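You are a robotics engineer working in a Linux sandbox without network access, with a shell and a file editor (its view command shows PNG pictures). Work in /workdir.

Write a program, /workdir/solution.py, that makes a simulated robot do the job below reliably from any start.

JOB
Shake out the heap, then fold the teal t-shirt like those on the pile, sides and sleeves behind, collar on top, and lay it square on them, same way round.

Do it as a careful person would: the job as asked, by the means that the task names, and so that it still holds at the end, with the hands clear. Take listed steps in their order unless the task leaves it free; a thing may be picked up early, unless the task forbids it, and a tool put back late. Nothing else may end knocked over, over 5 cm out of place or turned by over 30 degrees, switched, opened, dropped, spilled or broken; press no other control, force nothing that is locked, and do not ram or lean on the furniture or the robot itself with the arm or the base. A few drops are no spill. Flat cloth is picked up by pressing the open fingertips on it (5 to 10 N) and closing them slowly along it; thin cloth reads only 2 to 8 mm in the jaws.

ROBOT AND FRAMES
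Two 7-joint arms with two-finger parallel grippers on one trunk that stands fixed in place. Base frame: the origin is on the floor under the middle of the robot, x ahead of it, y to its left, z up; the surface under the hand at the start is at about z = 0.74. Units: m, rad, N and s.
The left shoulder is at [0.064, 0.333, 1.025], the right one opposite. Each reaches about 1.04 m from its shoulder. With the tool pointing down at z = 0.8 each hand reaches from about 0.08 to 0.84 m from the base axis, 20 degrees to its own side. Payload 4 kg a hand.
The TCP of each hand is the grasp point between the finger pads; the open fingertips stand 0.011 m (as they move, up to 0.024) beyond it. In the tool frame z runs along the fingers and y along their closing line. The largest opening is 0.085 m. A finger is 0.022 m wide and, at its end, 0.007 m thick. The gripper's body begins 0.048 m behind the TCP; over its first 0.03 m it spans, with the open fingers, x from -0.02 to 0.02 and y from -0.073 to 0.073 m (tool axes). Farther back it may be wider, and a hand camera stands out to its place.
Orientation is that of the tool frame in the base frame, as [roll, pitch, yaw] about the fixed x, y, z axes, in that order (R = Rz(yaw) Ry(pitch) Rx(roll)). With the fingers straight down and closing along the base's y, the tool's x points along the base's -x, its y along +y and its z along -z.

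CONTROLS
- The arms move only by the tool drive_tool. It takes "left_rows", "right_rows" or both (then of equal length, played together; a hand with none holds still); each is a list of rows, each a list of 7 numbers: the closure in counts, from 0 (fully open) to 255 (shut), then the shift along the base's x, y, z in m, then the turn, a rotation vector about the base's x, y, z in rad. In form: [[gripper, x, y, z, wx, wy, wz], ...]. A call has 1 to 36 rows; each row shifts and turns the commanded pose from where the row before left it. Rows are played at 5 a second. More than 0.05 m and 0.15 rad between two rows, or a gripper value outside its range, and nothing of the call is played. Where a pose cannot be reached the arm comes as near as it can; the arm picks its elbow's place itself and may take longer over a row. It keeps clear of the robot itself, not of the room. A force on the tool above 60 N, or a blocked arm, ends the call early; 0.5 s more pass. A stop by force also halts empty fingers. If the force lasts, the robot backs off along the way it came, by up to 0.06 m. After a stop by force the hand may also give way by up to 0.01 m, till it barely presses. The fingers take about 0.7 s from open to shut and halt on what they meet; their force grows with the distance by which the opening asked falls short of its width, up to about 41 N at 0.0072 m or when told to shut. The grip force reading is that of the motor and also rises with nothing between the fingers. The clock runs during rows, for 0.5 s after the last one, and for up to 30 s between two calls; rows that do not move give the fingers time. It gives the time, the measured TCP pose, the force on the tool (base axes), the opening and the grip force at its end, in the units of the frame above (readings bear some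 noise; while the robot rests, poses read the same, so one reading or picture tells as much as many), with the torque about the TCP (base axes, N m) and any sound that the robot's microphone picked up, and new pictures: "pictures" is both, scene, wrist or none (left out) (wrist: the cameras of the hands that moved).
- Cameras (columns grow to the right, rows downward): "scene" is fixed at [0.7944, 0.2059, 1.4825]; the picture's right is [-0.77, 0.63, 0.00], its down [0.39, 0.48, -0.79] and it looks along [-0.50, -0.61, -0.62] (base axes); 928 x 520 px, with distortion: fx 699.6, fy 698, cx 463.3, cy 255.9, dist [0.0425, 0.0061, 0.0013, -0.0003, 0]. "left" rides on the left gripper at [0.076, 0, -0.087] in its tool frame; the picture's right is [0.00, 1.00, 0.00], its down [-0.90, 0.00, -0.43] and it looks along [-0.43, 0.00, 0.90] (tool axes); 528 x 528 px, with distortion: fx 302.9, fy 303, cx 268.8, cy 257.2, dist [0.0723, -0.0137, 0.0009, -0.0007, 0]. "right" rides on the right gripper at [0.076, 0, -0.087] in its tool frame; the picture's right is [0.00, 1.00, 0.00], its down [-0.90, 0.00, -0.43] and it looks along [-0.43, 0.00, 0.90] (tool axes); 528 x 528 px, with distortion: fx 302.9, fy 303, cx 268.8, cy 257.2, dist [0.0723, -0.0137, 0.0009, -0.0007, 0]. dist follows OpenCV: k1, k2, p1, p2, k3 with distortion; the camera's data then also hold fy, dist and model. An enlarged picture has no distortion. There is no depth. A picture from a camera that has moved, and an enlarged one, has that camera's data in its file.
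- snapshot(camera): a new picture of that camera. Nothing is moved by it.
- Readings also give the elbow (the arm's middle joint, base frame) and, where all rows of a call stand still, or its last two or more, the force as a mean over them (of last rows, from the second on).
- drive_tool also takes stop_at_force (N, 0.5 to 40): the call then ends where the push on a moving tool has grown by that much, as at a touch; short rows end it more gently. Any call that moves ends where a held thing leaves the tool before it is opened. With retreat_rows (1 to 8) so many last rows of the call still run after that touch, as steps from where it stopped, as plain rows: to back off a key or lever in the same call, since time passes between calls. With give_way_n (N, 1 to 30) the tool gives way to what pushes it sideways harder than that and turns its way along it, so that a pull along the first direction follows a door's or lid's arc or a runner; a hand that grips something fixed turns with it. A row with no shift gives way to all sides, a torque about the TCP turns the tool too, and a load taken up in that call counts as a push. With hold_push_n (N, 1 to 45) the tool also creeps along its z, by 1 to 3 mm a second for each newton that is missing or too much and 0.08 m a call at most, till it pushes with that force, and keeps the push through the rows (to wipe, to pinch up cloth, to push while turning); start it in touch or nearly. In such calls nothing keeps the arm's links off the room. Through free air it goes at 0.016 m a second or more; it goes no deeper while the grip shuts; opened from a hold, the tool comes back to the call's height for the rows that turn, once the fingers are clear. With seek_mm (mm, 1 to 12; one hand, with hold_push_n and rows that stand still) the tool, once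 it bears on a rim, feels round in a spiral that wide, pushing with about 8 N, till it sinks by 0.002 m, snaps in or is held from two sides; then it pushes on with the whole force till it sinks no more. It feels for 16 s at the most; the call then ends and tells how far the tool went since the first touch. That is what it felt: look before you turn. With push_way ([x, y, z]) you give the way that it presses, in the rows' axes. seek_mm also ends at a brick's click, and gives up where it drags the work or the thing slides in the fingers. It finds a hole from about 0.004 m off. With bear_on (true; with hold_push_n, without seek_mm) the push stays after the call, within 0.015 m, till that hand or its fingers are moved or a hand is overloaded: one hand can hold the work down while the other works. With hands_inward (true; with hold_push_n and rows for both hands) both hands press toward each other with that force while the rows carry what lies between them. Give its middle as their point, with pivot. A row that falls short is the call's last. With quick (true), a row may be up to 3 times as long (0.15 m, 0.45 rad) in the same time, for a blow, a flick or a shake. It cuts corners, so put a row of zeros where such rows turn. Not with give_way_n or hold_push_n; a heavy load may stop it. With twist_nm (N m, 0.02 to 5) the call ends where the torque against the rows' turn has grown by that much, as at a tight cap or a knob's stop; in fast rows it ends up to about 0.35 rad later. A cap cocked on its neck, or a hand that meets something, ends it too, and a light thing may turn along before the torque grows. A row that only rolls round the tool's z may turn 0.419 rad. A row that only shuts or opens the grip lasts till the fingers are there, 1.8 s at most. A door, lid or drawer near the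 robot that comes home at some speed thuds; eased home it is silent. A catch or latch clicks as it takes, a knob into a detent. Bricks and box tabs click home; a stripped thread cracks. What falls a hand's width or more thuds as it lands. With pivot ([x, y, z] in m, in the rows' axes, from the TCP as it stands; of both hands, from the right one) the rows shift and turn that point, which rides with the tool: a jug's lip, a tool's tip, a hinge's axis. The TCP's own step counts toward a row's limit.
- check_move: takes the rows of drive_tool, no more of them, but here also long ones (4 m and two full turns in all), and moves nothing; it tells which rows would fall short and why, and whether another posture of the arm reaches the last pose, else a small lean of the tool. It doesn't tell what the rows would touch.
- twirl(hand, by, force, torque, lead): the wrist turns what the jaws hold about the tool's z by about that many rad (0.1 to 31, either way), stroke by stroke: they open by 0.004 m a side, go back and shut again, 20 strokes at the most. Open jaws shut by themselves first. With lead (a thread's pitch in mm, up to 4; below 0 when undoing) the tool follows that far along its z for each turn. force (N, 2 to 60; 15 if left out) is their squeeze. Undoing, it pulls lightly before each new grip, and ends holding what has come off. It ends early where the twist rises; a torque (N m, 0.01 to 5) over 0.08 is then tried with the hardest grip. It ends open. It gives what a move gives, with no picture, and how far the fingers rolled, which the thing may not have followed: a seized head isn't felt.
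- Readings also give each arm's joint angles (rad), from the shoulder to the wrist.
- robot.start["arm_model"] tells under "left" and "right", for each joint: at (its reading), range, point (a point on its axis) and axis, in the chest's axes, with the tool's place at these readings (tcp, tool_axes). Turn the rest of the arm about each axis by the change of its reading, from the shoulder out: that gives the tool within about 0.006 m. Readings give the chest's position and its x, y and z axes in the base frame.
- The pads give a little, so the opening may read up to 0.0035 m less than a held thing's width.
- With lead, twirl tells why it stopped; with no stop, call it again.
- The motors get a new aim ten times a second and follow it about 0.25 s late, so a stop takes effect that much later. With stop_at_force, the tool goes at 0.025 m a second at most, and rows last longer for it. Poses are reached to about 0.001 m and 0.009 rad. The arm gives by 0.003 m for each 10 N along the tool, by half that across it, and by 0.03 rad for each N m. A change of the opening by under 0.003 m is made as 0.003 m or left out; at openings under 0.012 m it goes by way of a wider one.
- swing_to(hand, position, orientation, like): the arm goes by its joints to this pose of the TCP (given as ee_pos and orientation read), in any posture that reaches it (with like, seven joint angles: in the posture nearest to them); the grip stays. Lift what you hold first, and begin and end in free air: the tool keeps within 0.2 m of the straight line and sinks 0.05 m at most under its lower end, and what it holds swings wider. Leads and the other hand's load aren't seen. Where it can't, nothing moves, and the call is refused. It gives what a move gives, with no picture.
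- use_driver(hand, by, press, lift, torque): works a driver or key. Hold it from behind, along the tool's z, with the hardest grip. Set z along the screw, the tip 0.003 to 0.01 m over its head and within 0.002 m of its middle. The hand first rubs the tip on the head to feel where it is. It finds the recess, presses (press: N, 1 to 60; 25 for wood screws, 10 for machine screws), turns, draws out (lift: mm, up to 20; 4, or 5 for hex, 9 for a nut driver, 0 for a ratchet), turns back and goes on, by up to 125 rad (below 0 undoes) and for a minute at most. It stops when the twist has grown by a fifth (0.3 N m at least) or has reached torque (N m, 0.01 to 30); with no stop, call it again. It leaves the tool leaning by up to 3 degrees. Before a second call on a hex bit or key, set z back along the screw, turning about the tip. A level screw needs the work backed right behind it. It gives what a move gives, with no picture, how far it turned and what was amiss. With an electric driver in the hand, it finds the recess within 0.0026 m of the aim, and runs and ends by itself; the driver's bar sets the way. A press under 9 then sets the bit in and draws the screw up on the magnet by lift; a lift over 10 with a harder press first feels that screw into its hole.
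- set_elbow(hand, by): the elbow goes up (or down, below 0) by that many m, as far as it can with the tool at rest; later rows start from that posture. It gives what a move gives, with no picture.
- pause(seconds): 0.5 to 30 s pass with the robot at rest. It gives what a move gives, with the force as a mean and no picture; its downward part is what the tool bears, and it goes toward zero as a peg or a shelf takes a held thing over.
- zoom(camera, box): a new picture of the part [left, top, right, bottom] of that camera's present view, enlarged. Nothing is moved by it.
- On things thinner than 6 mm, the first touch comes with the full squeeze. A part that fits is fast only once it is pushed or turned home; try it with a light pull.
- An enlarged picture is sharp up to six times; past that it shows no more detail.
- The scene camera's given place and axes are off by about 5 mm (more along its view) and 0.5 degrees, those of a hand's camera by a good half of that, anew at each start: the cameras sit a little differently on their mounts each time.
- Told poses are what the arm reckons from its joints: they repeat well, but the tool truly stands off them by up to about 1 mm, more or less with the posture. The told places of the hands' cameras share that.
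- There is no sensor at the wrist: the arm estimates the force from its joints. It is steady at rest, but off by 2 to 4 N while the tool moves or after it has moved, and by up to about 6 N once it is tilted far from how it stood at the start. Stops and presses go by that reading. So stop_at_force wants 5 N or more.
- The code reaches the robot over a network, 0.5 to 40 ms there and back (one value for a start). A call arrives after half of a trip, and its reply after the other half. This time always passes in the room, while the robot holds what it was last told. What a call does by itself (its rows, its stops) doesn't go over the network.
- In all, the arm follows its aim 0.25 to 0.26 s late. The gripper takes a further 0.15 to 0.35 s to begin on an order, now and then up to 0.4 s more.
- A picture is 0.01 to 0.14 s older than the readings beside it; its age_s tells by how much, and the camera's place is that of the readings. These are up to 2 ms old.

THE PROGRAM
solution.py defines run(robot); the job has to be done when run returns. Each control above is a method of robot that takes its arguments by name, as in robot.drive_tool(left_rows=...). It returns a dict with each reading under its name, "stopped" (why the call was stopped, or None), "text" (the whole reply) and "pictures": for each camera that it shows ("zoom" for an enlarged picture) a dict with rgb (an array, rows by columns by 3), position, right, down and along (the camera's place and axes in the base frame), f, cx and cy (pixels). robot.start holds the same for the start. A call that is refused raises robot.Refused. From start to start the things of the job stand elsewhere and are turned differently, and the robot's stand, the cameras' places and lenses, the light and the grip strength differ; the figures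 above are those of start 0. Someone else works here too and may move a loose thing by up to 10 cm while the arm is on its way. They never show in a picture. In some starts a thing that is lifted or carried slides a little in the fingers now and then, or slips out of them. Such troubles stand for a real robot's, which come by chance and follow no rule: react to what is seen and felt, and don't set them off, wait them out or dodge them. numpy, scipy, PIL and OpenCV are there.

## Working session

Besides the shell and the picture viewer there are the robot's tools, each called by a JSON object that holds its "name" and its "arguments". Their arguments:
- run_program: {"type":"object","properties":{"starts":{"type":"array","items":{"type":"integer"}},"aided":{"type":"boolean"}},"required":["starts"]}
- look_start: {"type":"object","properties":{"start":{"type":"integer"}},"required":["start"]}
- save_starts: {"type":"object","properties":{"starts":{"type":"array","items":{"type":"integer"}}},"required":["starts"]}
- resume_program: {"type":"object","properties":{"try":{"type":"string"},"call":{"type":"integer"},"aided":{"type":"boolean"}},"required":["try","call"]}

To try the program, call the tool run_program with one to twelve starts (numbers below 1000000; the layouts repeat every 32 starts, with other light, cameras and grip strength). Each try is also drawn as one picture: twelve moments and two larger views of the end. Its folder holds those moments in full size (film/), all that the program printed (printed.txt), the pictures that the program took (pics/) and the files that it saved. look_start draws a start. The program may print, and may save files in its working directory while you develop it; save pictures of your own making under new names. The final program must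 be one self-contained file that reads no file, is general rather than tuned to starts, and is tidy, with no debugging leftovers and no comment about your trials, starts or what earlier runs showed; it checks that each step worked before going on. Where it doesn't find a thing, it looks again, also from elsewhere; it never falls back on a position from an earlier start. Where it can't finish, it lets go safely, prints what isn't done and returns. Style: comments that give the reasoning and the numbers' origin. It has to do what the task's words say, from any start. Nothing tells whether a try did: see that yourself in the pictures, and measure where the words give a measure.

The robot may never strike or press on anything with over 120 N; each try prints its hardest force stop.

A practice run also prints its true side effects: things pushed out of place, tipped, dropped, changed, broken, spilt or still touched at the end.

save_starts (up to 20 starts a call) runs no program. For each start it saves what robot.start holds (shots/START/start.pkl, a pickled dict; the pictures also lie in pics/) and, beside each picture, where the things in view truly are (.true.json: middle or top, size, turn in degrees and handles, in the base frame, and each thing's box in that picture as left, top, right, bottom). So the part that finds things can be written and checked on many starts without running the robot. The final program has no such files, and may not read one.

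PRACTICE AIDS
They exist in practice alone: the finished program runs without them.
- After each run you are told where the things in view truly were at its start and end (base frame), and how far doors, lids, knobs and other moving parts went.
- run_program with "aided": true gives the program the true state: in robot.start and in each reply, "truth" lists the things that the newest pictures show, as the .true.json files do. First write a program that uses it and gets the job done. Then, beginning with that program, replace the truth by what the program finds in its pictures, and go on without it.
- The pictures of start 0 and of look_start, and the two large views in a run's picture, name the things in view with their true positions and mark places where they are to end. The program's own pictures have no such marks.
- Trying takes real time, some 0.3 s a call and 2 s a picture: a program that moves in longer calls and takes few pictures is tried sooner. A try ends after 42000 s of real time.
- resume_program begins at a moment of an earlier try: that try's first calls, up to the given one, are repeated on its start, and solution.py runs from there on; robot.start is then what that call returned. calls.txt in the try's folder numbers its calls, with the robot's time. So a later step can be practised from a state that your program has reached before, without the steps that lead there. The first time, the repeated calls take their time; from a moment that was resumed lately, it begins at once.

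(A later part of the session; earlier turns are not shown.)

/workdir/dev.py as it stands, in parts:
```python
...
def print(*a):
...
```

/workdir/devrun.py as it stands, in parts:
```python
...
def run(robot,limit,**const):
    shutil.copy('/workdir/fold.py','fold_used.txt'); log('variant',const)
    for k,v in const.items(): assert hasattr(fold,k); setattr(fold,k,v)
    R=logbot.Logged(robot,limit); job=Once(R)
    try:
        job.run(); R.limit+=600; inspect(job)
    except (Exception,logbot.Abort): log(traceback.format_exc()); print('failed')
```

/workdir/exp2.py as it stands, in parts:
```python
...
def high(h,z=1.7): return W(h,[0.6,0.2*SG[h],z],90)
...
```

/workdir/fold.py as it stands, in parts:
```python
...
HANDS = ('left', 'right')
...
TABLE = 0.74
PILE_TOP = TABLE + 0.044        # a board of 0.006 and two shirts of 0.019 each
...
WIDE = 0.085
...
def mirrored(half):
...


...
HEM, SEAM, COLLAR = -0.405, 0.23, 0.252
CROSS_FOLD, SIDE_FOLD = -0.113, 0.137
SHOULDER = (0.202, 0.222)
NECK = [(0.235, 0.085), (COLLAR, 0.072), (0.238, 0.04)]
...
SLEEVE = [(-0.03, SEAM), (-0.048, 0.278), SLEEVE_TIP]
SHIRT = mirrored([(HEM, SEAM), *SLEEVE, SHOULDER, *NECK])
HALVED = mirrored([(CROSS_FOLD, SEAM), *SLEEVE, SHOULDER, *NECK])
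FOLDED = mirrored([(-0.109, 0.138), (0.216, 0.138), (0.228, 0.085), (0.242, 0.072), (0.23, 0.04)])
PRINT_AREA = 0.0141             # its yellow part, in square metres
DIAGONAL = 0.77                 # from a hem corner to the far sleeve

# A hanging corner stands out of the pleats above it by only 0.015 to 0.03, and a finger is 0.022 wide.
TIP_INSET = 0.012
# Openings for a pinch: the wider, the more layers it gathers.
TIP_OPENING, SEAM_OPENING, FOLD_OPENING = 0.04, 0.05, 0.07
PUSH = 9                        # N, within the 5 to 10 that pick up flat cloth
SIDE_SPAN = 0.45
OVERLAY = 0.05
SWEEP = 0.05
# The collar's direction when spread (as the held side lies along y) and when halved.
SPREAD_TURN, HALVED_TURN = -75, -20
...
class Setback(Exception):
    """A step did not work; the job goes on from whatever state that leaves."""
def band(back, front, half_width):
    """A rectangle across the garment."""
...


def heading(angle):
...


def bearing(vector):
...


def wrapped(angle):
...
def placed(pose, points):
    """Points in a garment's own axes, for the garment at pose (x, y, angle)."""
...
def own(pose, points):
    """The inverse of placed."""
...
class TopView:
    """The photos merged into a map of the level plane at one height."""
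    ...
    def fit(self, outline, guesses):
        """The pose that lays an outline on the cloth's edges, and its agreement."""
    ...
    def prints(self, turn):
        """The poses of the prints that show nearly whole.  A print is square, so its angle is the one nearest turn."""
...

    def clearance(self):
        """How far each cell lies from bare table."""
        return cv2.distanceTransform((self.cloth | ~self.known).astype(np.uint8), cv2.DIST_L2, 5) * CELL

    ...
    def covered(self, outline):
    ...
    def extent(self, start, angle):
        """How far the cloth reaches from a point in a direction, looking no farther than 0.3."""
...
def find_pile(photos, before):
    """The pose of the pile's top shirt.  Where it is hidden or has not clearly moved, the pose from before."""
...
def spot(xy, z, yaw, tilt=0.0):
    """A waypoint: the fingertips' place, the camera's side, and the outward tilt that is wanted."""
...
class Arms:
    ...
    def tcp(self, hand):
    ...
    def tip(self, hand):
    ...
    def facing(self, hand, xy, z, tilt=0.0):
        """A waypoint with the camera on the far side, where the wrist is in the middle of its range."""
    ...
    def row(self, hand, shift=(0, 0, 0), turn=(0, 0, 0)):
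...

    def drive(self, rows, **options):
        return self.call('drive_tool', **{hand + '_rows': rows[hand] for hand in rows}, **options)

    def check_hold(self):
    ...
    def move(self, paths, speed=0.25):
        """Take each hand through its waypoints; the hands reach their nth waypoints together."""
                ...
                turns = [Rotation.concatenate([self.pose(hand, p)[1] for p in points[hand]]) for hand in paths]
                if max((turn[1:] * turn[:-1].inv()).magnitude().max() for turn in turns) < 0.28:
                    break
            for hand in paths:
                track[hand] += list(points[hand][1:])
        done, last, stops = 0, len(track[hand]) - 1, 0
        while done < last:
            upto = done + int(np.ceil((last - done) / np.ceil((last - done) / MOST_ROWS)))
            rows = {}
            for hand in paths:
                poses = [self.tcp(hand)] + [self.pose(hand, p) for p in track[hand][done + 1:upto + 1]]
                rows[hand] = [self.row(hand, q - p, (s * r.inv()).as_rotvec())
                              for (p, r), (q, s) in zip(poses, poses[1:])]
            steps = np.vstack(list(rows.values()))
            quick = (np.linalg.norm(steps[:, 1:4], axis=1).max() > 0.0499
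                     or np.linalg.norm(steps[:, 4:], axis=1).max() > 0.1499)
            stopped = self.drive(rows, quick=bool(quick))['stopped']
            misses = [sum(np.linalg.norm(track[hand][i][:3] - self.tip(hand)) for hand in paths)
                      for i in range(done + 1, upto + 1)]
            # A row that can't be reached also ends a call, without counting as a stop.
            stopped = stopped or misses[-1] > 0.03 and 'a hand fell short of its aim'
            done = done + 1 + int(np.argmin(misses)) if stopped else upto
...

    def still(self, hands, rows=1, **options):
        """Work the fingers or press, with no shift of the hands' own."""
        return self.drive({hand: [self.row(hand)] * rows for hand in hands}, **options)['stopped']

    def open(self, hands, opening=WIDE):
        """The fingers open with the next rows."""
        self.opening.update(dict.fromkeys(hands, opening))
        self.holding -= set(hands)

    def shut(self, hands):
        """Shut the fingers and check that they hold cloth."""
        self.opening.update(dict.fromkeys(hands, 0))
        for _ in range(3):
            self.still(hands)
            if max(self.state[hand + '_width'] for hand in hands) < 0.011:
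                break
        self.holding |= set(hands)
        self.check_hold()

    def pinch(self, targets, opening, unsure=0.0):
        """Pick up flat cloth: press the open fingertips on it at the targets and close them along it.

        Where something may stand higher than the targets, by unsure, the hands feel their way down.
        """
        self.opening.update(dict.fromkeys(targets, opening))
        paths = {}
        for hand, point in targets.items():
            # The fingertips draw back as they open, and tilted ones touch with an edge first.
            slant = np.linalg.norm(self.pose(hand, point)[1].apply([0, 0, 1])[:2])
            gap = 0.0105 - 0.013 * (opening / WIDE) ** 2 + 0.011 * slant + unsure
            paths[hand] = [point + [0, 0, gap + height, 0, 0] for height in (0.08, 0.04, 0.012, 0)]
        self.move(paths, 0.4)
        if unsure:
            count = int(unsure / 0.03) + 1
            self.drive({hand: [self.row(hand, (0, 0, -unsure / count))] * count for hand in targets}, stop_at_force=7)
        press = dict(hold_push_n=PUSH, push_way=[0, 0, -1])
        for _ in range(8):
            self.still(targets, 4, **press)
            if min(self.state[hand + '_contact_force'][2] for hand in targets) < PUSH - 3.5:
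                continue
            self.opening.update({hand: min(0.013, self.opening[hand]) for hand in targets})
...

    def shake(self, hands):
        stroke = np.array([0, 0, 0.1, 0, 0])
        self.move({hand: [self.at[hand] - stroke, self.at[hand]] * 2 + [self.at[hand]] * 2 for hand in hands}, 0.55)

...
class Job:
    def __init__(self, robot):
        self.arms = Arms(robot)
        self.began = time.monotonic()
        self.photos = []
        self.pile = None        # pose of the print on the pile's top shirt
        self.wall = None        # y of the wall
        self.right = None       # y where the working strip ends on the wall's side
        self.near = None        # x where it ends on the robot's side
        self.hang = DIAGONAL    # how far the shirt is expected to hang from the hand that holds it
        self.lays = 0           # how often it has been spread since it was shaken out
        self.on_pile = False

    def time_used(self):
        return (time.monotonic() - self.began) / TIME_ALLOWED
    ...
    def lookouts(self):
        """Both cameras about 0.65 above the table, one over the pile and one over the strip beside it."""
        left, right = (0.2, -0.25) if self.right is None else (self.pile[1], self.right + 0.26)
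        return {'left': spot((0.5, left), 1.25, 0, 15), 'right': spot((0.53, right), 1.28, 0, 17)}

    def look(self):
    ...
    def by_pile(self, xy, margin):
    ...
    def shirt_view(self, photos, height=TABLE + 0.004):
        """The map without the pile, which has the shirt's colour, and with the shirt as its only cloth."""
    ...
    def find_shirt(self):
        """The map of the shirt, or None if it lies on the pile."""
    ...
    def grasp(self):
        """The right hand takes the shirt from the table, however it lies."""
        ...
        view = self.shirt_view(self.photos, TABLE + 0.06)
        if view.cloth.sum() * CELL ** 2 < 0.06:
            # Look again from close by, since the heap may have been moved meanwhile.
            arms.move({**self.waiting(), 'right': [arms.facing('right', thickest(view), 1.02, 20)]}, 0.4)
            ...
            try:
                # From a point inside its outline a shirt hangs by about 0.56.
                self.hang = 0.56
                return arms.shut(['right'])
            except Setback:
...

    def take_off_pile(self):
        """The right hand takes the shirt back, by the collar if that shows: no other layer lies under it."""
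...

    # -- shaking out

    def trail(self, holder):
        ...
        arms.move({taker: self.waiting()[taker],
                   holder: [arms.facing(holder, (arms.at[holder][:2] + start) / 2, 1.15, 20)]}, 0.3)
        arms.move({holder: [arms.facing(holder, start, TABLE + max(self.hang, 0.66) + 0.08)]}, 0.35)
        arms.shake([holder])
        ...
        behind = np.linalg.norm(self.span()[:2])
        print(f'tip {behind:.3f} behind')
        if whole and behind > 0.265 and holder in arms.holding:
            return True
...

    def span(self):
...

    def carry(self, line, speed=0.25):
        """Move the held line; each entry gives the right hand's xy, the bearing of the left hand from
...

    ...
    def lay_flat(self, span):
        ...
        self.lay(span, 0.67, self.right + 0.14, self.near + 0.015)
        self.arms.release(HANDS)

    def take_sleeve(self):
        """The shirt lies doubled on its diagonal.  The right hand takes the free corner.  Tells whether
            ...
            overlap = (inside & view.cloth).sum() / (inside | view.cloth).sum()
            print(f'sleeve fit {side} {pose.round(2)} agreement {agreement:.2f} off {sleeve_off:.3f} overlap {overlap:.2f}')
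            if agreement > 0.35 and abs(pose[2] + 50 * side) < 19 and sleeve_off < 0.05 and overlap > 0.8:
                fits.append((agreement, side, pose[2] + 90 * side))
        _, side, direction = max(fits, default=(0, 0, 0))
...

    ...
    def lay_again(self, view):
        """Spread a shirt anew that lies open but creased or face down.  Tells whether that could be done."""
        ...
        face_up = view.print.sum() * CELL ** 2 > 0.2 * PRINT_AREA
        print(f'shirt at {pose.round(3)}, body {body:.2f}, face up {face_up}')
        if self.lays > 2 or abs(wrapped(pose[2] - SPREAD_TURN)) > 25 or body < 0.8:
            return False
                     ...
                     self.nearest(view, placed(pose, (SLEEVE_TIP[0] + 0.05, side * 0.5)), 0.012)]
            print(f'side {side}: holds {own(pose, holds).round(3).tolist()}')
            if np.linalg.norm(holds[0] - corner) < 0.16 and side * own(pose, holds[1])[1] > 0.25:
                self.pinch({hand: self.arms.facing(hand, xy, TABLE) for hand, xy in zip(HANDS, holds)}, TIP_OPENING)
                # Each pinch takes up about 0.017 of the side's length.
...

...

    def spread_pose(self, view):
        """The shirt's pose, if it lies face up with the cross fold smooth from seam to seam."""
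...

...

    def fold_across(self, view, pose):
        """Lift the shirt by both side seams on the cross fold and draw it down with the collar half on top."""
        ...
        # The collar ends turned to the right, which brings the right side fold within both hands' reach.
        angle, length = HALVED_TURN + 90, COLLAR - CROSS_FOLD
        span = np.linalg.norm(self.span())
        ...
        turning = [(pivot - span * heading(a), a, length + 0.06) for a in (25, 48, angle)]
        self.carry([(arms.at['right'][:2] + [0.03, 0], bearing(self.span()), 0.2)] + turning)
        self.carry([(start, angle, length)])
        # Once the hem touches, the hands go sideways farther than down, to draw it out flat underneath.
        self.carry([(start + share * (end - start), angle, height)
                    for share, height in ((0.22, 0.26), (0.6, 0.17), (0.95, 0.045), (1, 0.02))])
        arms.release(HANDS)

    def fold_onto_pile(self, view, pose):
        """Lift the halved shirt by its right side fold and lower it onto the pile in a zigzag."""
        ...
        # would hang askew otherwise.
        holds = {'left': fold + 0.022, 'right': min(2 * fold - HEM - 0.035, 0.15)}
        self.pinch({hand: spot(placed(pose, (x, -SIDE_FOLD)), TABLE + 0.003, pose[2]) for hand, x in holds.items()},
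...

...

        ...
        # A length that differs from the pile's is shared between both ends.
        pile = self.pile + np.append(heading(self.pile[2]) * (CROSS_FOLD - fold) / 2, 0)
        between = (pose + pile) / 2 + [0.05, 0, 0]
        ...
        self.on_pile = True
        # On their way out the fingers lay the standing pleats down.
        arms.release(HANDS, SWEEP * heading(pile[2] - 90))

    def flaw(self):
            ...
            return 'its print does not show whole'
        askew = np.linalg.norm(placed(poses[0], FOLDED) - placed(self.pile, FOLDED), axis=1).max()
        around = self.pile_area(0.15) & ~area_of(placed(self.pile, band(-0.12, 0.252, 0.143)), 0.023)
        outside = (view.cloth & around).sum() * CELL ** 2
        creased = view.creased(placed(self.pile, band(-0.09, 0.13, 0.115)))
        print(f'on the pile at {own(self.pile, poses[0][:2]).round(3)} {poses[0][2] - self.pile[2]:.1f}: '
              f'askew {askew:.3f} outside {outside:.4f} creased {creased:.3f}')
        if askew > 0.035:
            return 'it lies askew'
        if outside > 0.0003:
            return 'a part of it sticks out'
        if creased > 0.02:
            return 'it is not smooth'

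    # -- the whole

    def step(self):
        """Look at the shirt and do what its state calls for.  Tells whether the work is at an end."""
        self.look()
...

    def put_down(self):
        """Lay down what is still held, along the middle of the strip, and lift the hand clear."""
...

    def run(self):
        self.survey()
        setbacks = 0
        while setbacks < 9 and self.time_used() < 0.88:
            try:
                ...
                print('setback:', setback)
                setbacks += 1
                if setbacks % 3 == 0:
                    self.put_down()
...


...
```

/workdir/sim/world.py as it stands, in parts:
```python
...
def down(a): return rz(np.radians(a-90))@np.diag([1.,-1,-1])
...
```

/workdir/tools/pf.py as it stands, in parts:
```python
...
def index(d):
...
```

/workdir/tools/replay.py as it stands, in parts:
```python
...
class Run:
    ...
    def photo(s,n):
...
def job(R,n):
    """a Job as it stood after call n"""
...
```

```bash
cd /workdir; cat > /tmp/edit1.py <<'E'
s=open('/workdir/fold.py').read()
def rep(a,b,n=1):
    global s
    assert s.count(a)==n,(s.count(a),a)
    s=s.replace(a,b)
def between(a,b,new):
    global s
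    i=s.index(a); j=s.index(b,i); s=s[:i]+new+s[j:]

rep("CROSS_FOLD, SIDE_FOLD = -0.113, 0.137","CROSS_FOLD, SIDE_FOLD = -0.105, 0.137\nFOLD_EDGE = CROSS_FOLD - 0.012  # the loop of a fold bulges past the line that was held")
rep("HALVED = mirrored([(CROSS_FOLD, SEAM), *SLEEVE, SHOULDER, *NECK])\n","NECKLINE = mirrored([(0.222, 0.14), *NECK])\n")
rep("DIAGONAL = 0.77                 # from a hem corner to the far sleeve\n",
    "DIAGONAL = 0.77                 # from a hem corner to the far sleeve\nFROM_COLLAR = 0.71              # from one side of the collar to the far hem corner\n")
rep("TIP_INSET = 0.012","TIP_INSET = 0.01")
rep("= 0.04, 0.05, 0.07\n","= 0.035, 0.05, 0.055\n")
rep("SIDE_SPAN = 0.45\nOVERLAY = 0.05\nSWEEP = 0.05\n",
"""# Hem corner and sleeve tip are 0.51 apart, less what both grips take up.  Pulled wider the armpit
# opens and throws a ridge across the chest; held closer the collar end flops over.
SIDE_SPAN = 0.46
# A hanging shirt lands about this far behind the hands, so they go that much past a fold.
OVERLAY = 0.05
""")

rep('''    def clearance(self):
''','''    def collar(self, pose):
        """The collar's middle in the shirt's own axes, if its edge shows intact.  An intact neckline
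        agrees with the outline by 0.74 or more, a rumpled one by 0.65 or less."""
        guesses = [(*placed(pose, (x, y)), pose[2]) for x in np.linspace(-0.03, 0.015, 4)
                   for y in np.linspace(-0.04, 0.04, 9)]
        # There and back again makes a closed outline of the open line.
        fitted, agreement = self.fit(np.vstack([NECKLINE, NECKLINE[-2:0:-1]]), guesses)
        print(f'collar {own(pose, placed(fitted, (NECK[-1][0], 0))).round(3)} {agreement:.2f}')  # DEV
        return own(pose, placed(fitted, (NECK[-1][0], 0))) if agreement > 0.7 else None

    def clearance(self):
''')

rep('''    def drive(self, rows, **options):
''','''    def rows(self, hand, points):
        """The rows that lead from where the hand stands through these waypoints."""
        poses = [self.tcp(hand)] + [self.pose(hand, point) for point in points]
        return [self.row(hand, q - p, (s * r.inv()).as_rotvec()) for (p, r), (q, s) in zip(poses, poses[1:])]

    def drive(self, rows, **options):
''')
rep('''            rows = {}
            for hand in paths:
                poses = [self.tcp(hand)] + [self.pose(hand, p) for p in track[hand][done + 1:upto + 1]]
                rows[hand] = [self.row(hand, q - p, (s * r.inv()).as_rotvec())
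                              for (p, r), (q, s) in zip(poses, poses[1:])]
''','''            rows = {hand: self.rows(hand, track[hand][done + 1:upto + 1]) for hand in paths}
''')
between("    def still(self, hands","    def shake(self",'''    def still(self, hands, rows=1, **options):
        """Open the fingers or press, with no shift of the hands' own."""
        self.drive({hand: [self.row(hand)] * rows for hand in hands}, **options)

    def open(self, hands, opening=WIDE):
        """The fingers open with the next rows."""
        self.opening.update(dict.fromkeys(hands, opening))
        self.holding -= set(hands)

    def close(self, hands, opening, reached, **options):
        """Close the fingers towards an opening.  Tells whether they got within reached, without a stop.

        A row that only works the grip waits for the fingers to come to rest, which in soft cloth can
        take so long that the controller breaks the call off.  Rows that quiver by 0.0012 don't wait.
        """
        self.opening.update(dict.fromkeys(hands, opening))
        rows = {hand: [self.row(hand, (0.0012, 0, 0)), self.row(hand, (-0.0012, 0, 0))] * 3 for hand in hands}
        for _ in range(3):
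            if self.drive(rows, **options)['stopped']:
                return False
            if max(self.state[hand + '_width'] for hand in hands) < reached:
                return True
        return False

    def shut(self, hands):
        """Shut the fingers and check that they hold cloth, of which a thick wad reads 0.009."""
        for _ in range(2):
            if self.close(hands, 0, 0.011):
                break
        self.holding |= set(hands)
        self.check_hold()

    def pinch(self, targets, opening, unsure=0.0):
        """Pick up flat cloth: press the open fingertips on it at the targets and close them along it.

        Where something may stand higher than the targets, by unsure, the hands feel their way down.
        """
        self.opening.update(dict.fromkeys(targets, opening))
        paths = {}
        for hand, point in targets.items():
            # The fingertips draw back as they open, and tilted ones touch with an edge first.
            slant = np.linalg.norm(self.pose(hand, point)[1].apply([0, 0, 1])[:2])
            gap = 0.0105 - 0.013 * (opening / WIDE) ** 2 + 0.011 * slant + unsure
            paths[hand] = [point + [0, 0, gap + height, 0, 0] for height in (0.08, 0.04, 0.012, 0)]
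        self.move(paths, 0.4)
        if unsure:
            depths = np.linspace(0, unsure, int(unsure / 0.02) + 2)[1:]
            self.drive({hand: self.rows(hand, [path[-1] - [0, 0, depth, 0, 0] for depth in depths])
                        for hand, path in paths.items()}, stop_at_force=7)
        press = dict(hold_push_n=PUSH, push_way=[0, 0, -1])
        for _ in range(8):
            self.still(targets, 4, **press)
            if min(self.state[hand + '_contact_force'][2] for hand in targets) < PUSH - 3.5:
                continue
            # The push is kept down to 0.013, since to a smaller opening the jaws go by way of a wider one.
            if self.close(targets, 0.013, 0.017, **press):
                break
            # Fingers that stick and slip read as a dropped thing; press again from where they stand.
            self.opening.update({hand: max(self.state[hand + '_width'], 0.013) for hand in targets})
        else:
            raise Setback('the fingers found nothing to press on')
        for hand in targets:
            self.at[hand] = np.append(self.tip(hand), self.at[hand][3:])
        self.shut(targets)

    def release(self, hands):
        """Open only a little, so that the fingers don't push the cloth about, and rise."""
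        self.open(hands, 0.035)
        self.still(hands)
        self.move({hand: [self.at[hand] + [0, 0, 0.1, 0, 0]] for hand in hands})

''')

rep("        self.on_pile = False\n\n    def time_used","        self.setbacks = 0       # in a row\n        self.on_pile = False\n\n    def time_used")
rep('''        left, right = (0.2, -0.25) if self.right is None else (self.pile[1], self.right + 0.26)
        return {'left': spot((0.5, left), 1.25, 0, 15), 'right': spot((0.53, right), 1.28, 0, 17)}
''','''        left, right = (0.5, 0.2), (0.53, -0.25)
        if self.right is not None:
            left, right = (max(self.pile[0] + 0.05, 0.42), self.pile[1]), (0.53, self.right + 0.26)
        return {'left': spot(left, 1.25, 0, 15), 'right': spot(right, 1.28, 0, 17)}
''')
between("    def take_off_pile(self):","    # -- shaking out",'''    def take_back(self, xy, hang):
        """The right hand takes hold of a shirt that is folded amiss, on the table or on the pile."""
        arms = self.arms
        arms.move({'left': [spot((0.5, self.pile[1] + 0.25), 1.2, -10, 15)],
                   'right': [arms.facing('right', xy - [0.1, 0.15], 1.05)]}, 0.4)
        self.hang = hang
        # A shirt on the pile stands up to 0.06 high.
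        z = PILE_TOP - 0.01 if self.by_pile(xy, 0) else TABLE
        arms.pinch({'right': arms.facing('right', xy, z)}, TIP_OPENING, 0.07)
        self.on_pile = False

    def take_collar(self, pose):
        """No other layer lies under the collar, and from its left side the shaking out ends face up.
        After a miss the hand goes farther in."""
        self.take_back(placed(pose, (0.215 - 0.025 * self.setbacks, 0.06)), FROM_COLLAR)

    def take_off_pile(self):
        poses = TopView(self.photos[:1], PILE_TOP + 0.015).prints(self.pile[2])
        if poses:
            self.take_collar(poses[0])
        else:
            self.take_back(placed(self.pile, (0.07, 0)), FROM_INSIDE)

''')
rep("FROM_COLLAR = 0.71              # from one side of the collar to the far hem corner\n",
    "FROM_COLLAR = 0.71              # from one side of the collar to the far hem corner\nFROM_INSIDE = 0.56              # from a point within the outline to the farthest corner, roughly\n")
rep('''                # From a point inside its outline a shirt hangs by about 0.56.
                self.hang = 0.56
''','''                self.hang = FROM_INSIDE
''')
rep("1.15, 20)]}, 0.3)\n        arms.move({holder: [arms.facing(holder, start, TABLE + max(self.hang, 0.66) + 0.08)]}, 0.35)",
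    "1.15, 20)]}, 0.4)\n        arms.move({holder: [arms.facing(holder, start, TABLE + max(self.hang, 0.66) + 0.08)]}, 0.45)")
rep("        print(f'tip {behind:.3f} behind')\n","        print(f'tip {behind:.3f} behind')  # DEV\n")
between("    def carry(self","    def take_sleeve",'''    def carry(self, span, line):
        """Move the held line, which is span long; each entry gives the right hand's xy, the bearing
        of the left hand from it, and the height.  Both hands turn with the line."""
        arms, paths = self.arms, {hand: [] for hand in HANDS}
        for xy, angle, height in line:
            for hand, distance in zip(HANDS, (span, 0)):
                at = xy + distance * heading(angle)
                z = max(TABLE + height, PILE_TOP + 0.02 if self.by_pile(at, 0.04) else 0)
                paths[hand].append(spot(at, z, arms.at[hand][3] + wrapped(angle - bearing(self.span()))))
        arms.move(paths)

    def lay(self, span, depth, y, end, stretch=0.0):
        """Lift the shirt by both hands, span apart, so that it hangs by depth, shake it, wider by stretch,
        and draw it flat onto the table.  The right hand goes along y and ends at x = end."""
        arms = self.arms
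        # Cloth doesn't slide, so the draw must be as long as the hang and the bend where it lands,
        # as far as the left arm reaches and the table's depth of 0.8 allows.
        shoulder = arms.shoulder['left']
        reach = shoulder[0] + np.sqrt(1.03 ** 2 - (y + span - shoulder[1]) ** 2 - (TABLE + depth - shoulder[2]) ** 2)
        far = min(end + depth + 0.04, reach, self.near + 0.7)
        paths = {}
        for hand, offset in zip(HANDS, (span + stretch, 0)):
            top = spot((min(far, 0.82), y + offset), TABLE + depth + 0.1, -10)
            paths[hand] = [arms.at[hand] * 0.7 + top * 0.3 + [0, 0, 0.05, 0, 0], top]
        arms.move(paths, 0.35)
        arms.shake(HANDS)
        self.carry(span, [((far, y), 90, depth + 0.01)])
        self.carry(span, [((far + share * (end - far), y), 90, height)
                          for share, height in ((0.3, 0.76 * depth), (0.73, 0.33 * depth), (1, 0.05))])

    def lay_flat(self, span):
        """From a hem corner in the left hand and that side's sleeve in the right the shirt hangs by 0.67.
        Shaken with that edge taut, it lets its folds fall out."""
        self.lays += 1
        self.lay(span, 0.67, self.right + 0.14, self.near + 0.015, 0.03)
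        self.arms.release(HANDS)

''')
rep('''            print(f'sleeve fit {side} {pose.round(2)} agreement {agreement:.2f} off {sleeve_off:.3f} overlap {overlap:.2f}')
            if agreement > 0.35 and abs(pose[2] + 50 * side) < 19 and sleeve_off < 0.05 and overlap > 0.8:
''','''            print(f'sleeve fit {side} {pose.round(2)} agreement {agreement:.2f} off {sleeve_off:.3f} overlap {overlap:.2f} ahead {pose[0] - corner[0]:.3f}')  # DEV
            plausible = abs(pose[2] + 47 * side) < 17 and pose[0] > corner[0]
            if plausible and agreement > 0.5 and overlap > 0.9 and sleeve_off < 0.05:
''')
rep("face up {face_up}')\n","face up {face_up}')  # DEV\n")
rep('''.tolist()}')
            if np.linalg.norm(holds[0] - corner) < 0.16 and side * own(pose, holds[1])[1] > 0.25:
''','''.tolist()}')  # DEV
            short = np.linalg.norm(holds[0] - corner)
            if short < 0.2 and side * own(pose, holds[1])[1] > 0.25:
                # Cloth that hangs beyond the left hand folds under, so such a hold is worth only one go.
                if short > 0.11:
                    self.lays = 2
''')
between("    def spread_pose(self","    def fold_across",'''    def spread_pose(self, view, lenient=False):
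        """The shirt's pose, if it lies face up with the cross fold smooth from seam to seam.  Slight creases
        and a flopped collar mostly fall out as it is lifted, but spreading it again is surer."""
        for pose in view.prints(SPREAD_TURN):
            middle = placed(pose, (CROSS_FOLD, 0))
            seams = np.array([view.extent(middle, pose[2] + turn) for turn in (90, -90)])
            body = view.covered(placed(pose, band(CROSS_FOLD - 0.1, SHOULDER[0], 0.2)))
            creased = view.creased(placed(pose, band(CROSS_FOLD - 0.05, 0.05, 0.2)))
            sleeve = view.covered(placed(pose, np.array([*SLEEVE, SHOULDER]) * [1, -1]))
            print(f'spread at {pose.round(3)}: seams {seams.round(3)} body {body:.2f} creased {creased:.3f} sleeve {sleeve:.2f} lenient {lenient}')  # DEV
            if abs(pose[2] - SPREAD_TURN) > 22 or abs(seams - SEAM).max() > 0.04 or sleeve < 0.3:
                continue
            if lenient and body > 0.9 and creased < 0.035:
                return pose
            collar = view.collar(pose)
            if body > 0.95 and creased < 0.015 and collar is not None and collar[0] > 0.205:
                return pose

    def halved_pose(self, view):
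        """The shirt's pose, if it lies beside the pile with its hem behind."""
        for pose in view.prints(HALVED_TURN):
            if (abs(pose[2] - HALVED_TURN) < 22 and not self.by_pile(pose[:2], 0)
                    and view.extent(placed(pose, (0, -SIDE_FOLD)), pose[2] + 180) < 0.19):
                return pose

    def squared_up(self, view, pose):
        """The halved shirt's pose with its axis through the collar, if it lies well enough to go on."""
        collar = view.collar(pose)
        if collar is None:
            return None
        pose = pose + [0, 0, bearing(collar)]
        fold = -view.extent(placed(pose, (0, -SIDE_FOLD)), pose[2] + 180)
        seam = view.extent(placed(pose, (FOLD_EDGE + 0.04, 0)), pose[2] - 90)
        creased = view.creased(placed(pose, [(-0.09, 0), (0.15, 0), (0.15, -0.17), (-0.09, -0.17)]))
        print(f'halved at {pose.round(3)}: fold {fold:.3f} seam {seam:.3f} creased {creased:.3f}')  # DEV
        # The hands laid the cross fold square to HALVED_TURN; 8 degrees off that is 0.02 at its ends.
        square = abs(pose[2] - HALVED_TURN) < 8 and (abs(collar - (0.234, 0)) < (0.018, 0.035)).all()
        if square and abs(fold - FOLD_EDGE) < 0.03 and abs(seam - SEAM) < 0.035 and creased < 0.04:
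            return pose

''')
rep('''        self.carry([(arms.at['right'][:2] + [0.03, 0], bearing(self.span()), 0.2)] + turning)
        self.carry([(start, angle, length)])
''','''        self.carry(span, [(arms.at['right'][:2] + [0.03, 0], bearing(self.span()), 0.2)] + turning)
        self.carry(span, [(start, angle, length)])
''')
rep('''        self.carry([(start + share * (end - start), angle, height)
                    for share''','''        self.carry(span, [(start + share * (end - start), angle, height)
                          for share''')
rep("angle, length = HALVED_TURN + 90, COLLAR - CROSS_FOLD","angle, length = HALVED_TURN + 90, COLLAR - FOLD_EDGE")
rep("min(2 * fold - HEM - 0.035, 0.15)","min(2 * fold - HEM - 0.02, 0.16)")
rep("(CROSS_FOLD - fold) / 2","(FOLD_EDGE - fold) / 2")
rep('''        # On their way out the fingers lay the standing pleats down.
        arms.release(HANDS, SWEEP * heading(pile[2] - 90))
''','''        arms.release(HANDS)
''')
between("        askew = np.linalg","    # -- the whole",'''        askew = np.linalg.norm(placed(poses[0], FOLDED) - placed(self.pile, FOLDED), axis=1).max()
        creased = view.creased(placed(self.pile, band(-0.09, 0.16, 0.115)))
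        # How far the cloth reaches past each of the pile's edges, which are 0.286 by 0.372.
        lengthwise, across = np.linspace((-0.13, 0), (0.26, 0), 80), np.linspace((0, -0.16), (0, 0.16), 65)
        edges = [(lengthwise, 90, 0.143), (lengthwise, -90, 0.143), (across, 180, 0.118), (across, 0, 0.254)]
        past = [np.array([view.extent(start, self.pile[2] + turn) for start in placed(self.pile, starts)]) - edge
                for starts, turn, edge in edges]
        print(f'on the pile at {own(self.pile, poses[0][:2]).round(3)} {poses[0][2] - self.pile[2]:.1f}: askew {askew:.3f} creased {creased:.3f} {view.creased(placed(self.pile, band(0.12, 0.2, 0.1))):.3f} past', [(round(1000 * np.median(p)), round(1000 * p.max())) for p in past])  # DEV
        # The print's place is true to 0.005; its angle only to 2 degrees, which is 0.01 at the corners.
        if np.hypot(*(poses[0] - self.pile)[:2]) > 0.022 or askew > 0.04 or max(map(np.median, past)) > 0.022:
            return 'it does not lie square on the others'
        if max(side.max() - max(np.median(side), 0) for side in past) > 0.016:
            return 'a part of it sticks out'
        if creased > 0.02:
            return 'it is not smooth'

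''')
between("    def step(self):","    def put_down",'''    def work_on_table(self, view):
        """Take the step that the shirt is ready for."""
        # The right camera sees all of a halved shirt; a seam between two pictures would skew its angle.
        single = TopView(self.photos[1:2], TABLE + 0.006)
        if (halved := self.halved_pose(single)) is not None:
            if (pose := self.squared_up(single, halved)) is not None:
                self.fold_onto_pile(single, pose)
            else:
                self.take_collar(halved)
        elif (pose := self.spread_pose(view)) is not None:
            self.fold_across(view, pose)
        elif not self.lay_again(view):
            if (pose := self.spread_pose(view, lenient=True)) is not None:
                self.fold_across(view, pose)
            else:
                self.grasp()

    def step(self):
        """Look at the shirt and do what its state calls for.  Tells whether the work is at an end."""
        self.look()
        if not self.on_pile:
            self.pile = find_pile(self.photos, self.pile)
            view = self.find_shirt()
            if view is None:
                self.take_off_pile()
            else:
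                self.work_on_table(view)
            return False
        flaw = self.flaw()
        # Beginning again takes a fifth of the time allowed, or a third with setbacks.
        if flaw and self.time_used() < 0.6:
            print('folding it again, since', flaw)
            self.take_off_pile()
            return False
        print(f'not done: the shirt is on the pile, but {flaw}' if flaw else 'done')
        return True

''')
rep('''        setbacks = 0
        while setbacks < 9 and''','''        while self.setbacks < 9 and''')
rep("                setbacks = 0\n            except","                self.setbacks = 0\n            except")
rep("                setbacks += 1\n                if setbacks % 3","                self.setbacks += 1\n                if self.setbacks % 3")
open('/workdir/fold.py','w').write(s)
E
python /tmp/edit1.py && python -m pyflakes fold.py 2>/dev/null; python -c "import fold"; grep -n "HALVED\b" fold.py tools/*.py dry.py | head
cat > /tmp/l.py <<'E'
import sys,time; sys.path.insert(0,'/workdir/tools')
from replay import *
from fold import *
np.set_printoptions(suppress=True)
LOOKS={'013_start10':[56,73,89],'013_start11':[89],'013_start16':[80],'013_start18':[56,73],'013_start29':[69,86],'014_start64':[88],'014_start74':[70,88,106,123,139],'014_start75':[60,79,96,112],'014_start82':[60,104,148],'014_start91':[91,108,125],'014_start94':[70,142,157,172,187,205]}
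FINAL={('013_start10',89),('014_start74',139),('014_start75',112)}
for name,N in LOOKS.items():
    R=Run(name)
    for n in N:
        J=job(R,n); J.photos=[R.photo(n),R.photo(n+1)]; print('==',name,n); t=time.process_time()
        if (name,n) in FINAL: print('  FLAW',J.flaw()); continue
        for f in('fold_onto_pile','take_collar','fold_across','grasp','lay_flat'): setattr(J,f,lambda *a,f=f:print('  ->',f,'lays',J.lays,'cpu %.1f'%(time.process_time()-t)))
        J.pinch=lambda *a:None; J.span=lambda:np.array([0,.5,0]); J.lays=1
        J.work_on_table(J.shirt_view(J.photos))
for r in (64,65,66,69,74,75,80,82,88,91,92,94):
    R=Run(f'014_start{r}') ; J=job(R,10); print(J.flaw())
E
python /tmp/l.py 2>&1 | cut -c1-200
```

```text
dry.py:37:    V.cloth=area_of(placed(pose,HALVED))
== 013_start10 56
spread at [  0.545  -0.094 -74.312]: seams [0.225 0.241] body 1.00 creased 0.000 sleeve 0.67 lenient False
collar [0.234 0.005] 0.78
  -> fold_across lays 1 cpu 0.2
== 013_start10 73
collar [0.236 0.003] 0.81
halved at [  0.501   0.039 -18.996]: fold -0.119 seam 0.244 creased 0.000
  -> fold_onto_pile lays 1 cpu 0.2
== 013_start10 89
on the pile at [ 0.008 -0.01 ] 2.4: askew 0.020 creased 0.000 0.013 past [(-13, -2), (-7, -2), (-10, -3), (-25, -7)]
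  FLAW None
== 013_start11 89
shirt at [  0.5    -0.172 -79.227], body 0.98, face up False
side 1: holds [[-0.288, 0.223], [0.067, 0.351]]
  -> lay_flat lays 2 cpu 0.3
== 013_start16 80
shirt at [ 0.64  -0.132 -1.091], body 0.99, face up False
  -> grasp lays 1 cpu 0.4
== 013_start18 56
shirt at [  0.515  -0.262 -76.123], body 0.98, face up True
side -1: holds [[-0.254, -0.198], [0.134, -0.294]]
  -> lay_flat lays 2 cpu 0.3
== 013_start18 73
collar [ 0.227 -0.004] 0.78
halved at [  0.46   -0.135 -22.579]: fold -0.103 seam 0.254 creased 0.008
  -> fold_onto_pile lays 1 cpu 0.2
== 013_start29 69
shirt at [  0.574  -0.149 -63.24 ], body 0.90, face up True
side -1: holds [[-0.291, -0.157], [0.072, -0.337]]
  -> lay_flat lays 2 cpu 0.3
== 013_start29 86
collar [ 0.227 -0.008] 0.77
halved at [  0.463  -0.074 -32.558]: fold -0.091 seam 0.206 creased 0.005
  -> take_collar lays 1 cpu 0.2
== 014_start64 88
shirt at [ 0.536 -0.071 72.782], body 0.77, face up True
  -> grasp lays 1 cpu 0.3
== 014_start74 70
spread at [  0.595  -0.12  -80.003]: seams [0.219 0.246] body 0.99 creased 0.021 sleeve 0.86 lenient False
collar [ 0.218 -0.011] 0.75
shirt at [  0.583  -0.102 -78.598], body 0.98, face up True
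side -1: holds [[-0.355, -0.192], [0.117, -0.305]]
  -> lay_flat lays 1 cpu 0.4
== 014_start74 88
spread at [  0.609  -0.133 -82.161]: seams [0.221 0.245] body 1.00 creased 0.020 sleeve 0.98 lenient False
collar [ 0.221 -0.009] 0.77
shirt at [  0.597  -0.12  -79.733], body 0.99, face up True
side -1: holds [[-0.346, -0.226], [0.113, -0.314]]
  -> lay_flat lays 1 cpu 0.4
== 014_start74 106
spread at [  0.619  -0.134 -84.058]: seams [0.236 0.245] body 1.00 creased 0.000 sleeve 0.96 lenient False
collar [ 0.225 -0.009] 0.79
  -> fold_across lays 1 cpu 0.2
== 014_start74 123
collar [ 0.236 -0.01 ] 0.80
halved at [  0.502   0.051 -22.167]: fold -0.118 seam 0.253 creased 0.013
  -> fold_onto_pile lays 1 cpu 0.2
== 014_start74 139
on the pile at [0.013 0.003] -0.8: askew 0.016 creased 0.008 0.012 past [(-3, 3), (-8, -2), (-4, 2), (-19, 2)]
  FLAW None
== 014_start75 60
spread at [  0.561  -0.248 -83.965]: seams [0.206 0.249] body 0.94 creased 0.023 sleeve 0.86 lenient False
collar [0.175 0.02 ] 0.65
shirt at [  0.545  -0.218 -79.872], body 0.96, face up True
side -1: holds [[-0.255, -0.214], [0.107, -0.306]]
  -> lay_flat lays 2 cpu 0.4
== 014_start75 79
spread at [  0.548  -0.229 -78.338]: seams [0.224 0.242] body 0.97 creased 0.001 sleeve 0.90 lenient False
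collar [0.193 0.034] 0.62
shirt at [  0.536  -0.219 -76.032], body 0.96, face up True
side -1: holds [[-0.272, -0.215], [0.097, -0.306]]
  -> lay_flat lays 2 cpu 0.4
== 014_start75 96
collar [ 0.235 -0.005] 0.79
halved at [  0.477  -0.039 -22.026]: fold -0.131 seam 0.253 creased 0.000
  -> fold_onto_pile lays 1 cpu 0.2
== 014_start75 112
on the pile at [0.016 0.005] 2.3: askew 0.025 creased 0.012 0.053 past [(-10, -2), (-12, -3), (1, 36), (-24, -8)]
  FLAW a part of it sticks out
== 014_start82 60
spread at [  0.546  -0.271 -71.235]: seams [0.222 0.225] body 1.00 creased 0.016 sleeve 0.87 lenient False
collar [ 0.221 -0.011] 0.77
shirt at [  0.542  -0.253 -73.131], body 0.96, face up True
side -1: holds [[-0.236, -0.174], [0.115, -0.327]]
  -> lay_flat lays 2 cpu 0.4
== 014_start82 104
spread at [  0.531  -0.253 -72.968]: seams [0.232 0.236] body 0.99 creased 0.023 sleeve 0.81 lenient False
collar [ 0.23  -0.005] 0.80
shirt at [  0.531  -0.243 -72.956], body 0.95, face up True
side -1: holds [[-0.242, -0.206], [0.114, -0.316]]
  -> lay_flat lays 2 cpu 0.4
== 014_start82 148
spread at [  0.506  -0.243 -73.884]: seams [0.225 0.242] body 1.00 creased 0.033 sleeve 0.68 lenient False
collar [ 0.231 -0.   ] 0.80
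shirt at [  0.507  -0.234 -74.57 ], body 0.96, face up True
side -1: holds [[-0.221, -0.193], [0.131, -0.29]]
  -> lay_flat lays 2 cpu 0.4
== 014_start91 91
shirt at [  0.56   -0.156 -78.197], body 0.96, face up False
side 1: holds [[-0.288, 0.203], [0.085, 0.35]]
  -> lay_flat lays 2 cpu 0.3
== 014_start91 108
spread at [  0.536  -0.117 -68.646]: seams [0.215 0.242] body 0.99 creased 0.006 sleeve 0.91 lenient False
collar [ 0.218 -0.015] 0.74
  -> fold_across lays 1 cpu 0.2
== 014_start91 125
collar [ 0.232 -0.028] 0.79
halved at [  0.463   0.011 -24.803]: fold -0.090 seam 0.241 creased 0.034
  -> fold_onto_pile lays 1 cpu 0.2
== 014_start94 70
shirt at [ 0.653 -0.065  3.292], body 0.98, face up False
  -> grasp lays 1 cpu 0.3
== 014_start94 142
spread at [  0.587  -0.208 -76.203]: seams [0.225 0.248] body 0.95 creased 0.005 sleeve 0.80 lenient False
collar [ 0.179 -0.022] 0.65
shirt at [  0.555  -0.16  -80.4  ], body 0.98, face up True
side -1: holds [[-0.26, -0.235], [0.08, -0.311]]
  -> lay_flat lays 2 cpu 0.4
== 014_start94 157
spread at [  0.587  -0.208 -76.33 ]: seams [0.228 0.248] body 0.95 creased 0.001 sleeve 0.79 lenient False
collar [ 0.18  -0.022] 0.65
shirt at [  0.556  -0.16  -80.154], body 0.98, face up True
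side -1: holds [[-0.261, -0.232], [0.076, -0.311]]
  -> lay_flat lays 2 cpu 0.4
== 014_start94 172
spread at [  0.587  -0.208 -76.503]: seams [0.226 0.248] body 0.95 creased 0.000 sleeve 0.79 lenient False
collar [ 0.179 -0.019] 0.63
shirt at [  0.555  -0.16  -80.631], body 0.98, face up True
side -1: holds [[-0.259, -0.233], [0.078, -0.309]]
  -> lay_flat lays 2 cpu 0.4
== 014_start94 187
spread at [  0.587  -0.208 -76.503]: seams [0.226 0.248] body 0.95 creased 0.000 sleeve 0.79 lenient False
collar [ 0.18  -0.021] 0.65
shirt at [  0.555  -0.16  -80.617], body 0.98, face up True
side -1: holds [[-0.259, -0.233], [0.078, -0.309]]
  -> lay_flat lays 2 cpu 0.4
== 014_start94 205
collar [ 0.236 -0.027] 0.81
halved at [  0.478  -0.006 -30.343]: fold -0.104 seam 0.229 creased 0.000
  -> take_collar lays 1 cpu 0.2
on the pile at [0.004 0.003] -0.0: askew 0.005 creased 0.004 0.045 past [(-12, -7), (-15, -8), (-20, -17), (-24, -10)]
None
on the pile at [0.005 0.004] -0.0: askew 0.006 creased 0.004 0.039 past [(-10, -9), (-18, -10), (-25, -18), (-23, -10)]
None
on the pile at [0.003 0.001] 0.0: askew 0.004 creased 0.005 0.054 past [(-14, -8), (-14, -5), (-19, -17), (-26, -13)]
None
on the pile at [0.004 0.   ] -0.2: askew 0.004 creased 0.004 0.048 past [(-14, -9), (-12, 0), (-19, -15), (-24, -9)]
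None
on the pile at [ 0.002 -0.002] -0.7: askew 0.006 creased 0.006 0.053 past [(-17, -13), (-10, 6), (-18, -14), (-29, -15)]
None
on the pile at [0.005 0.   ] 0.2: askew 0.006 creased 0.005 0.054 past [(-17, -9), (-14, -5), (-23, -19), (-24, -10)]
None
on the pile at [0.003 0.001] 0.3: askew 0.004 creased 0.004 0.058 past [(-14, -7), (-13, 156), (-18, -15), (-25, -12)]
a part of it sticks out
on the pile at [0.005 0.001] -0.1: askew 0.005 creased 0.002 0.044 past [(-13, -8), (-12, -3), (-20, -17), (-20, -5)]
None
on the pile at [ 0.003 -0.006] 0.1: askew 0.007 creased 0.005 0.052 past [(-60, -43), (1, 12), (-24, -14), (-24, -10)]
None
on the pile at [ 0.006 -0.001] -0.0: askew 0.006 creased 0.004 0.043 past [(-62, -13), (-12, 0), (-24, -19), (-23, -9)]
None
on the pile at [ 0.003 -0.006] 0.2: askew 0.007 creased 0.006 0.055 past [(-67, -55), (0, 12), (-25, -17), (-28, -13)]
None
on the pile at [ 0.004 -0.002] -0.3: askew 0.006 creased 0.005 0.047 past [(-29, -10), (-9, 5), (-20, -17), (-20, -7)]
None
```

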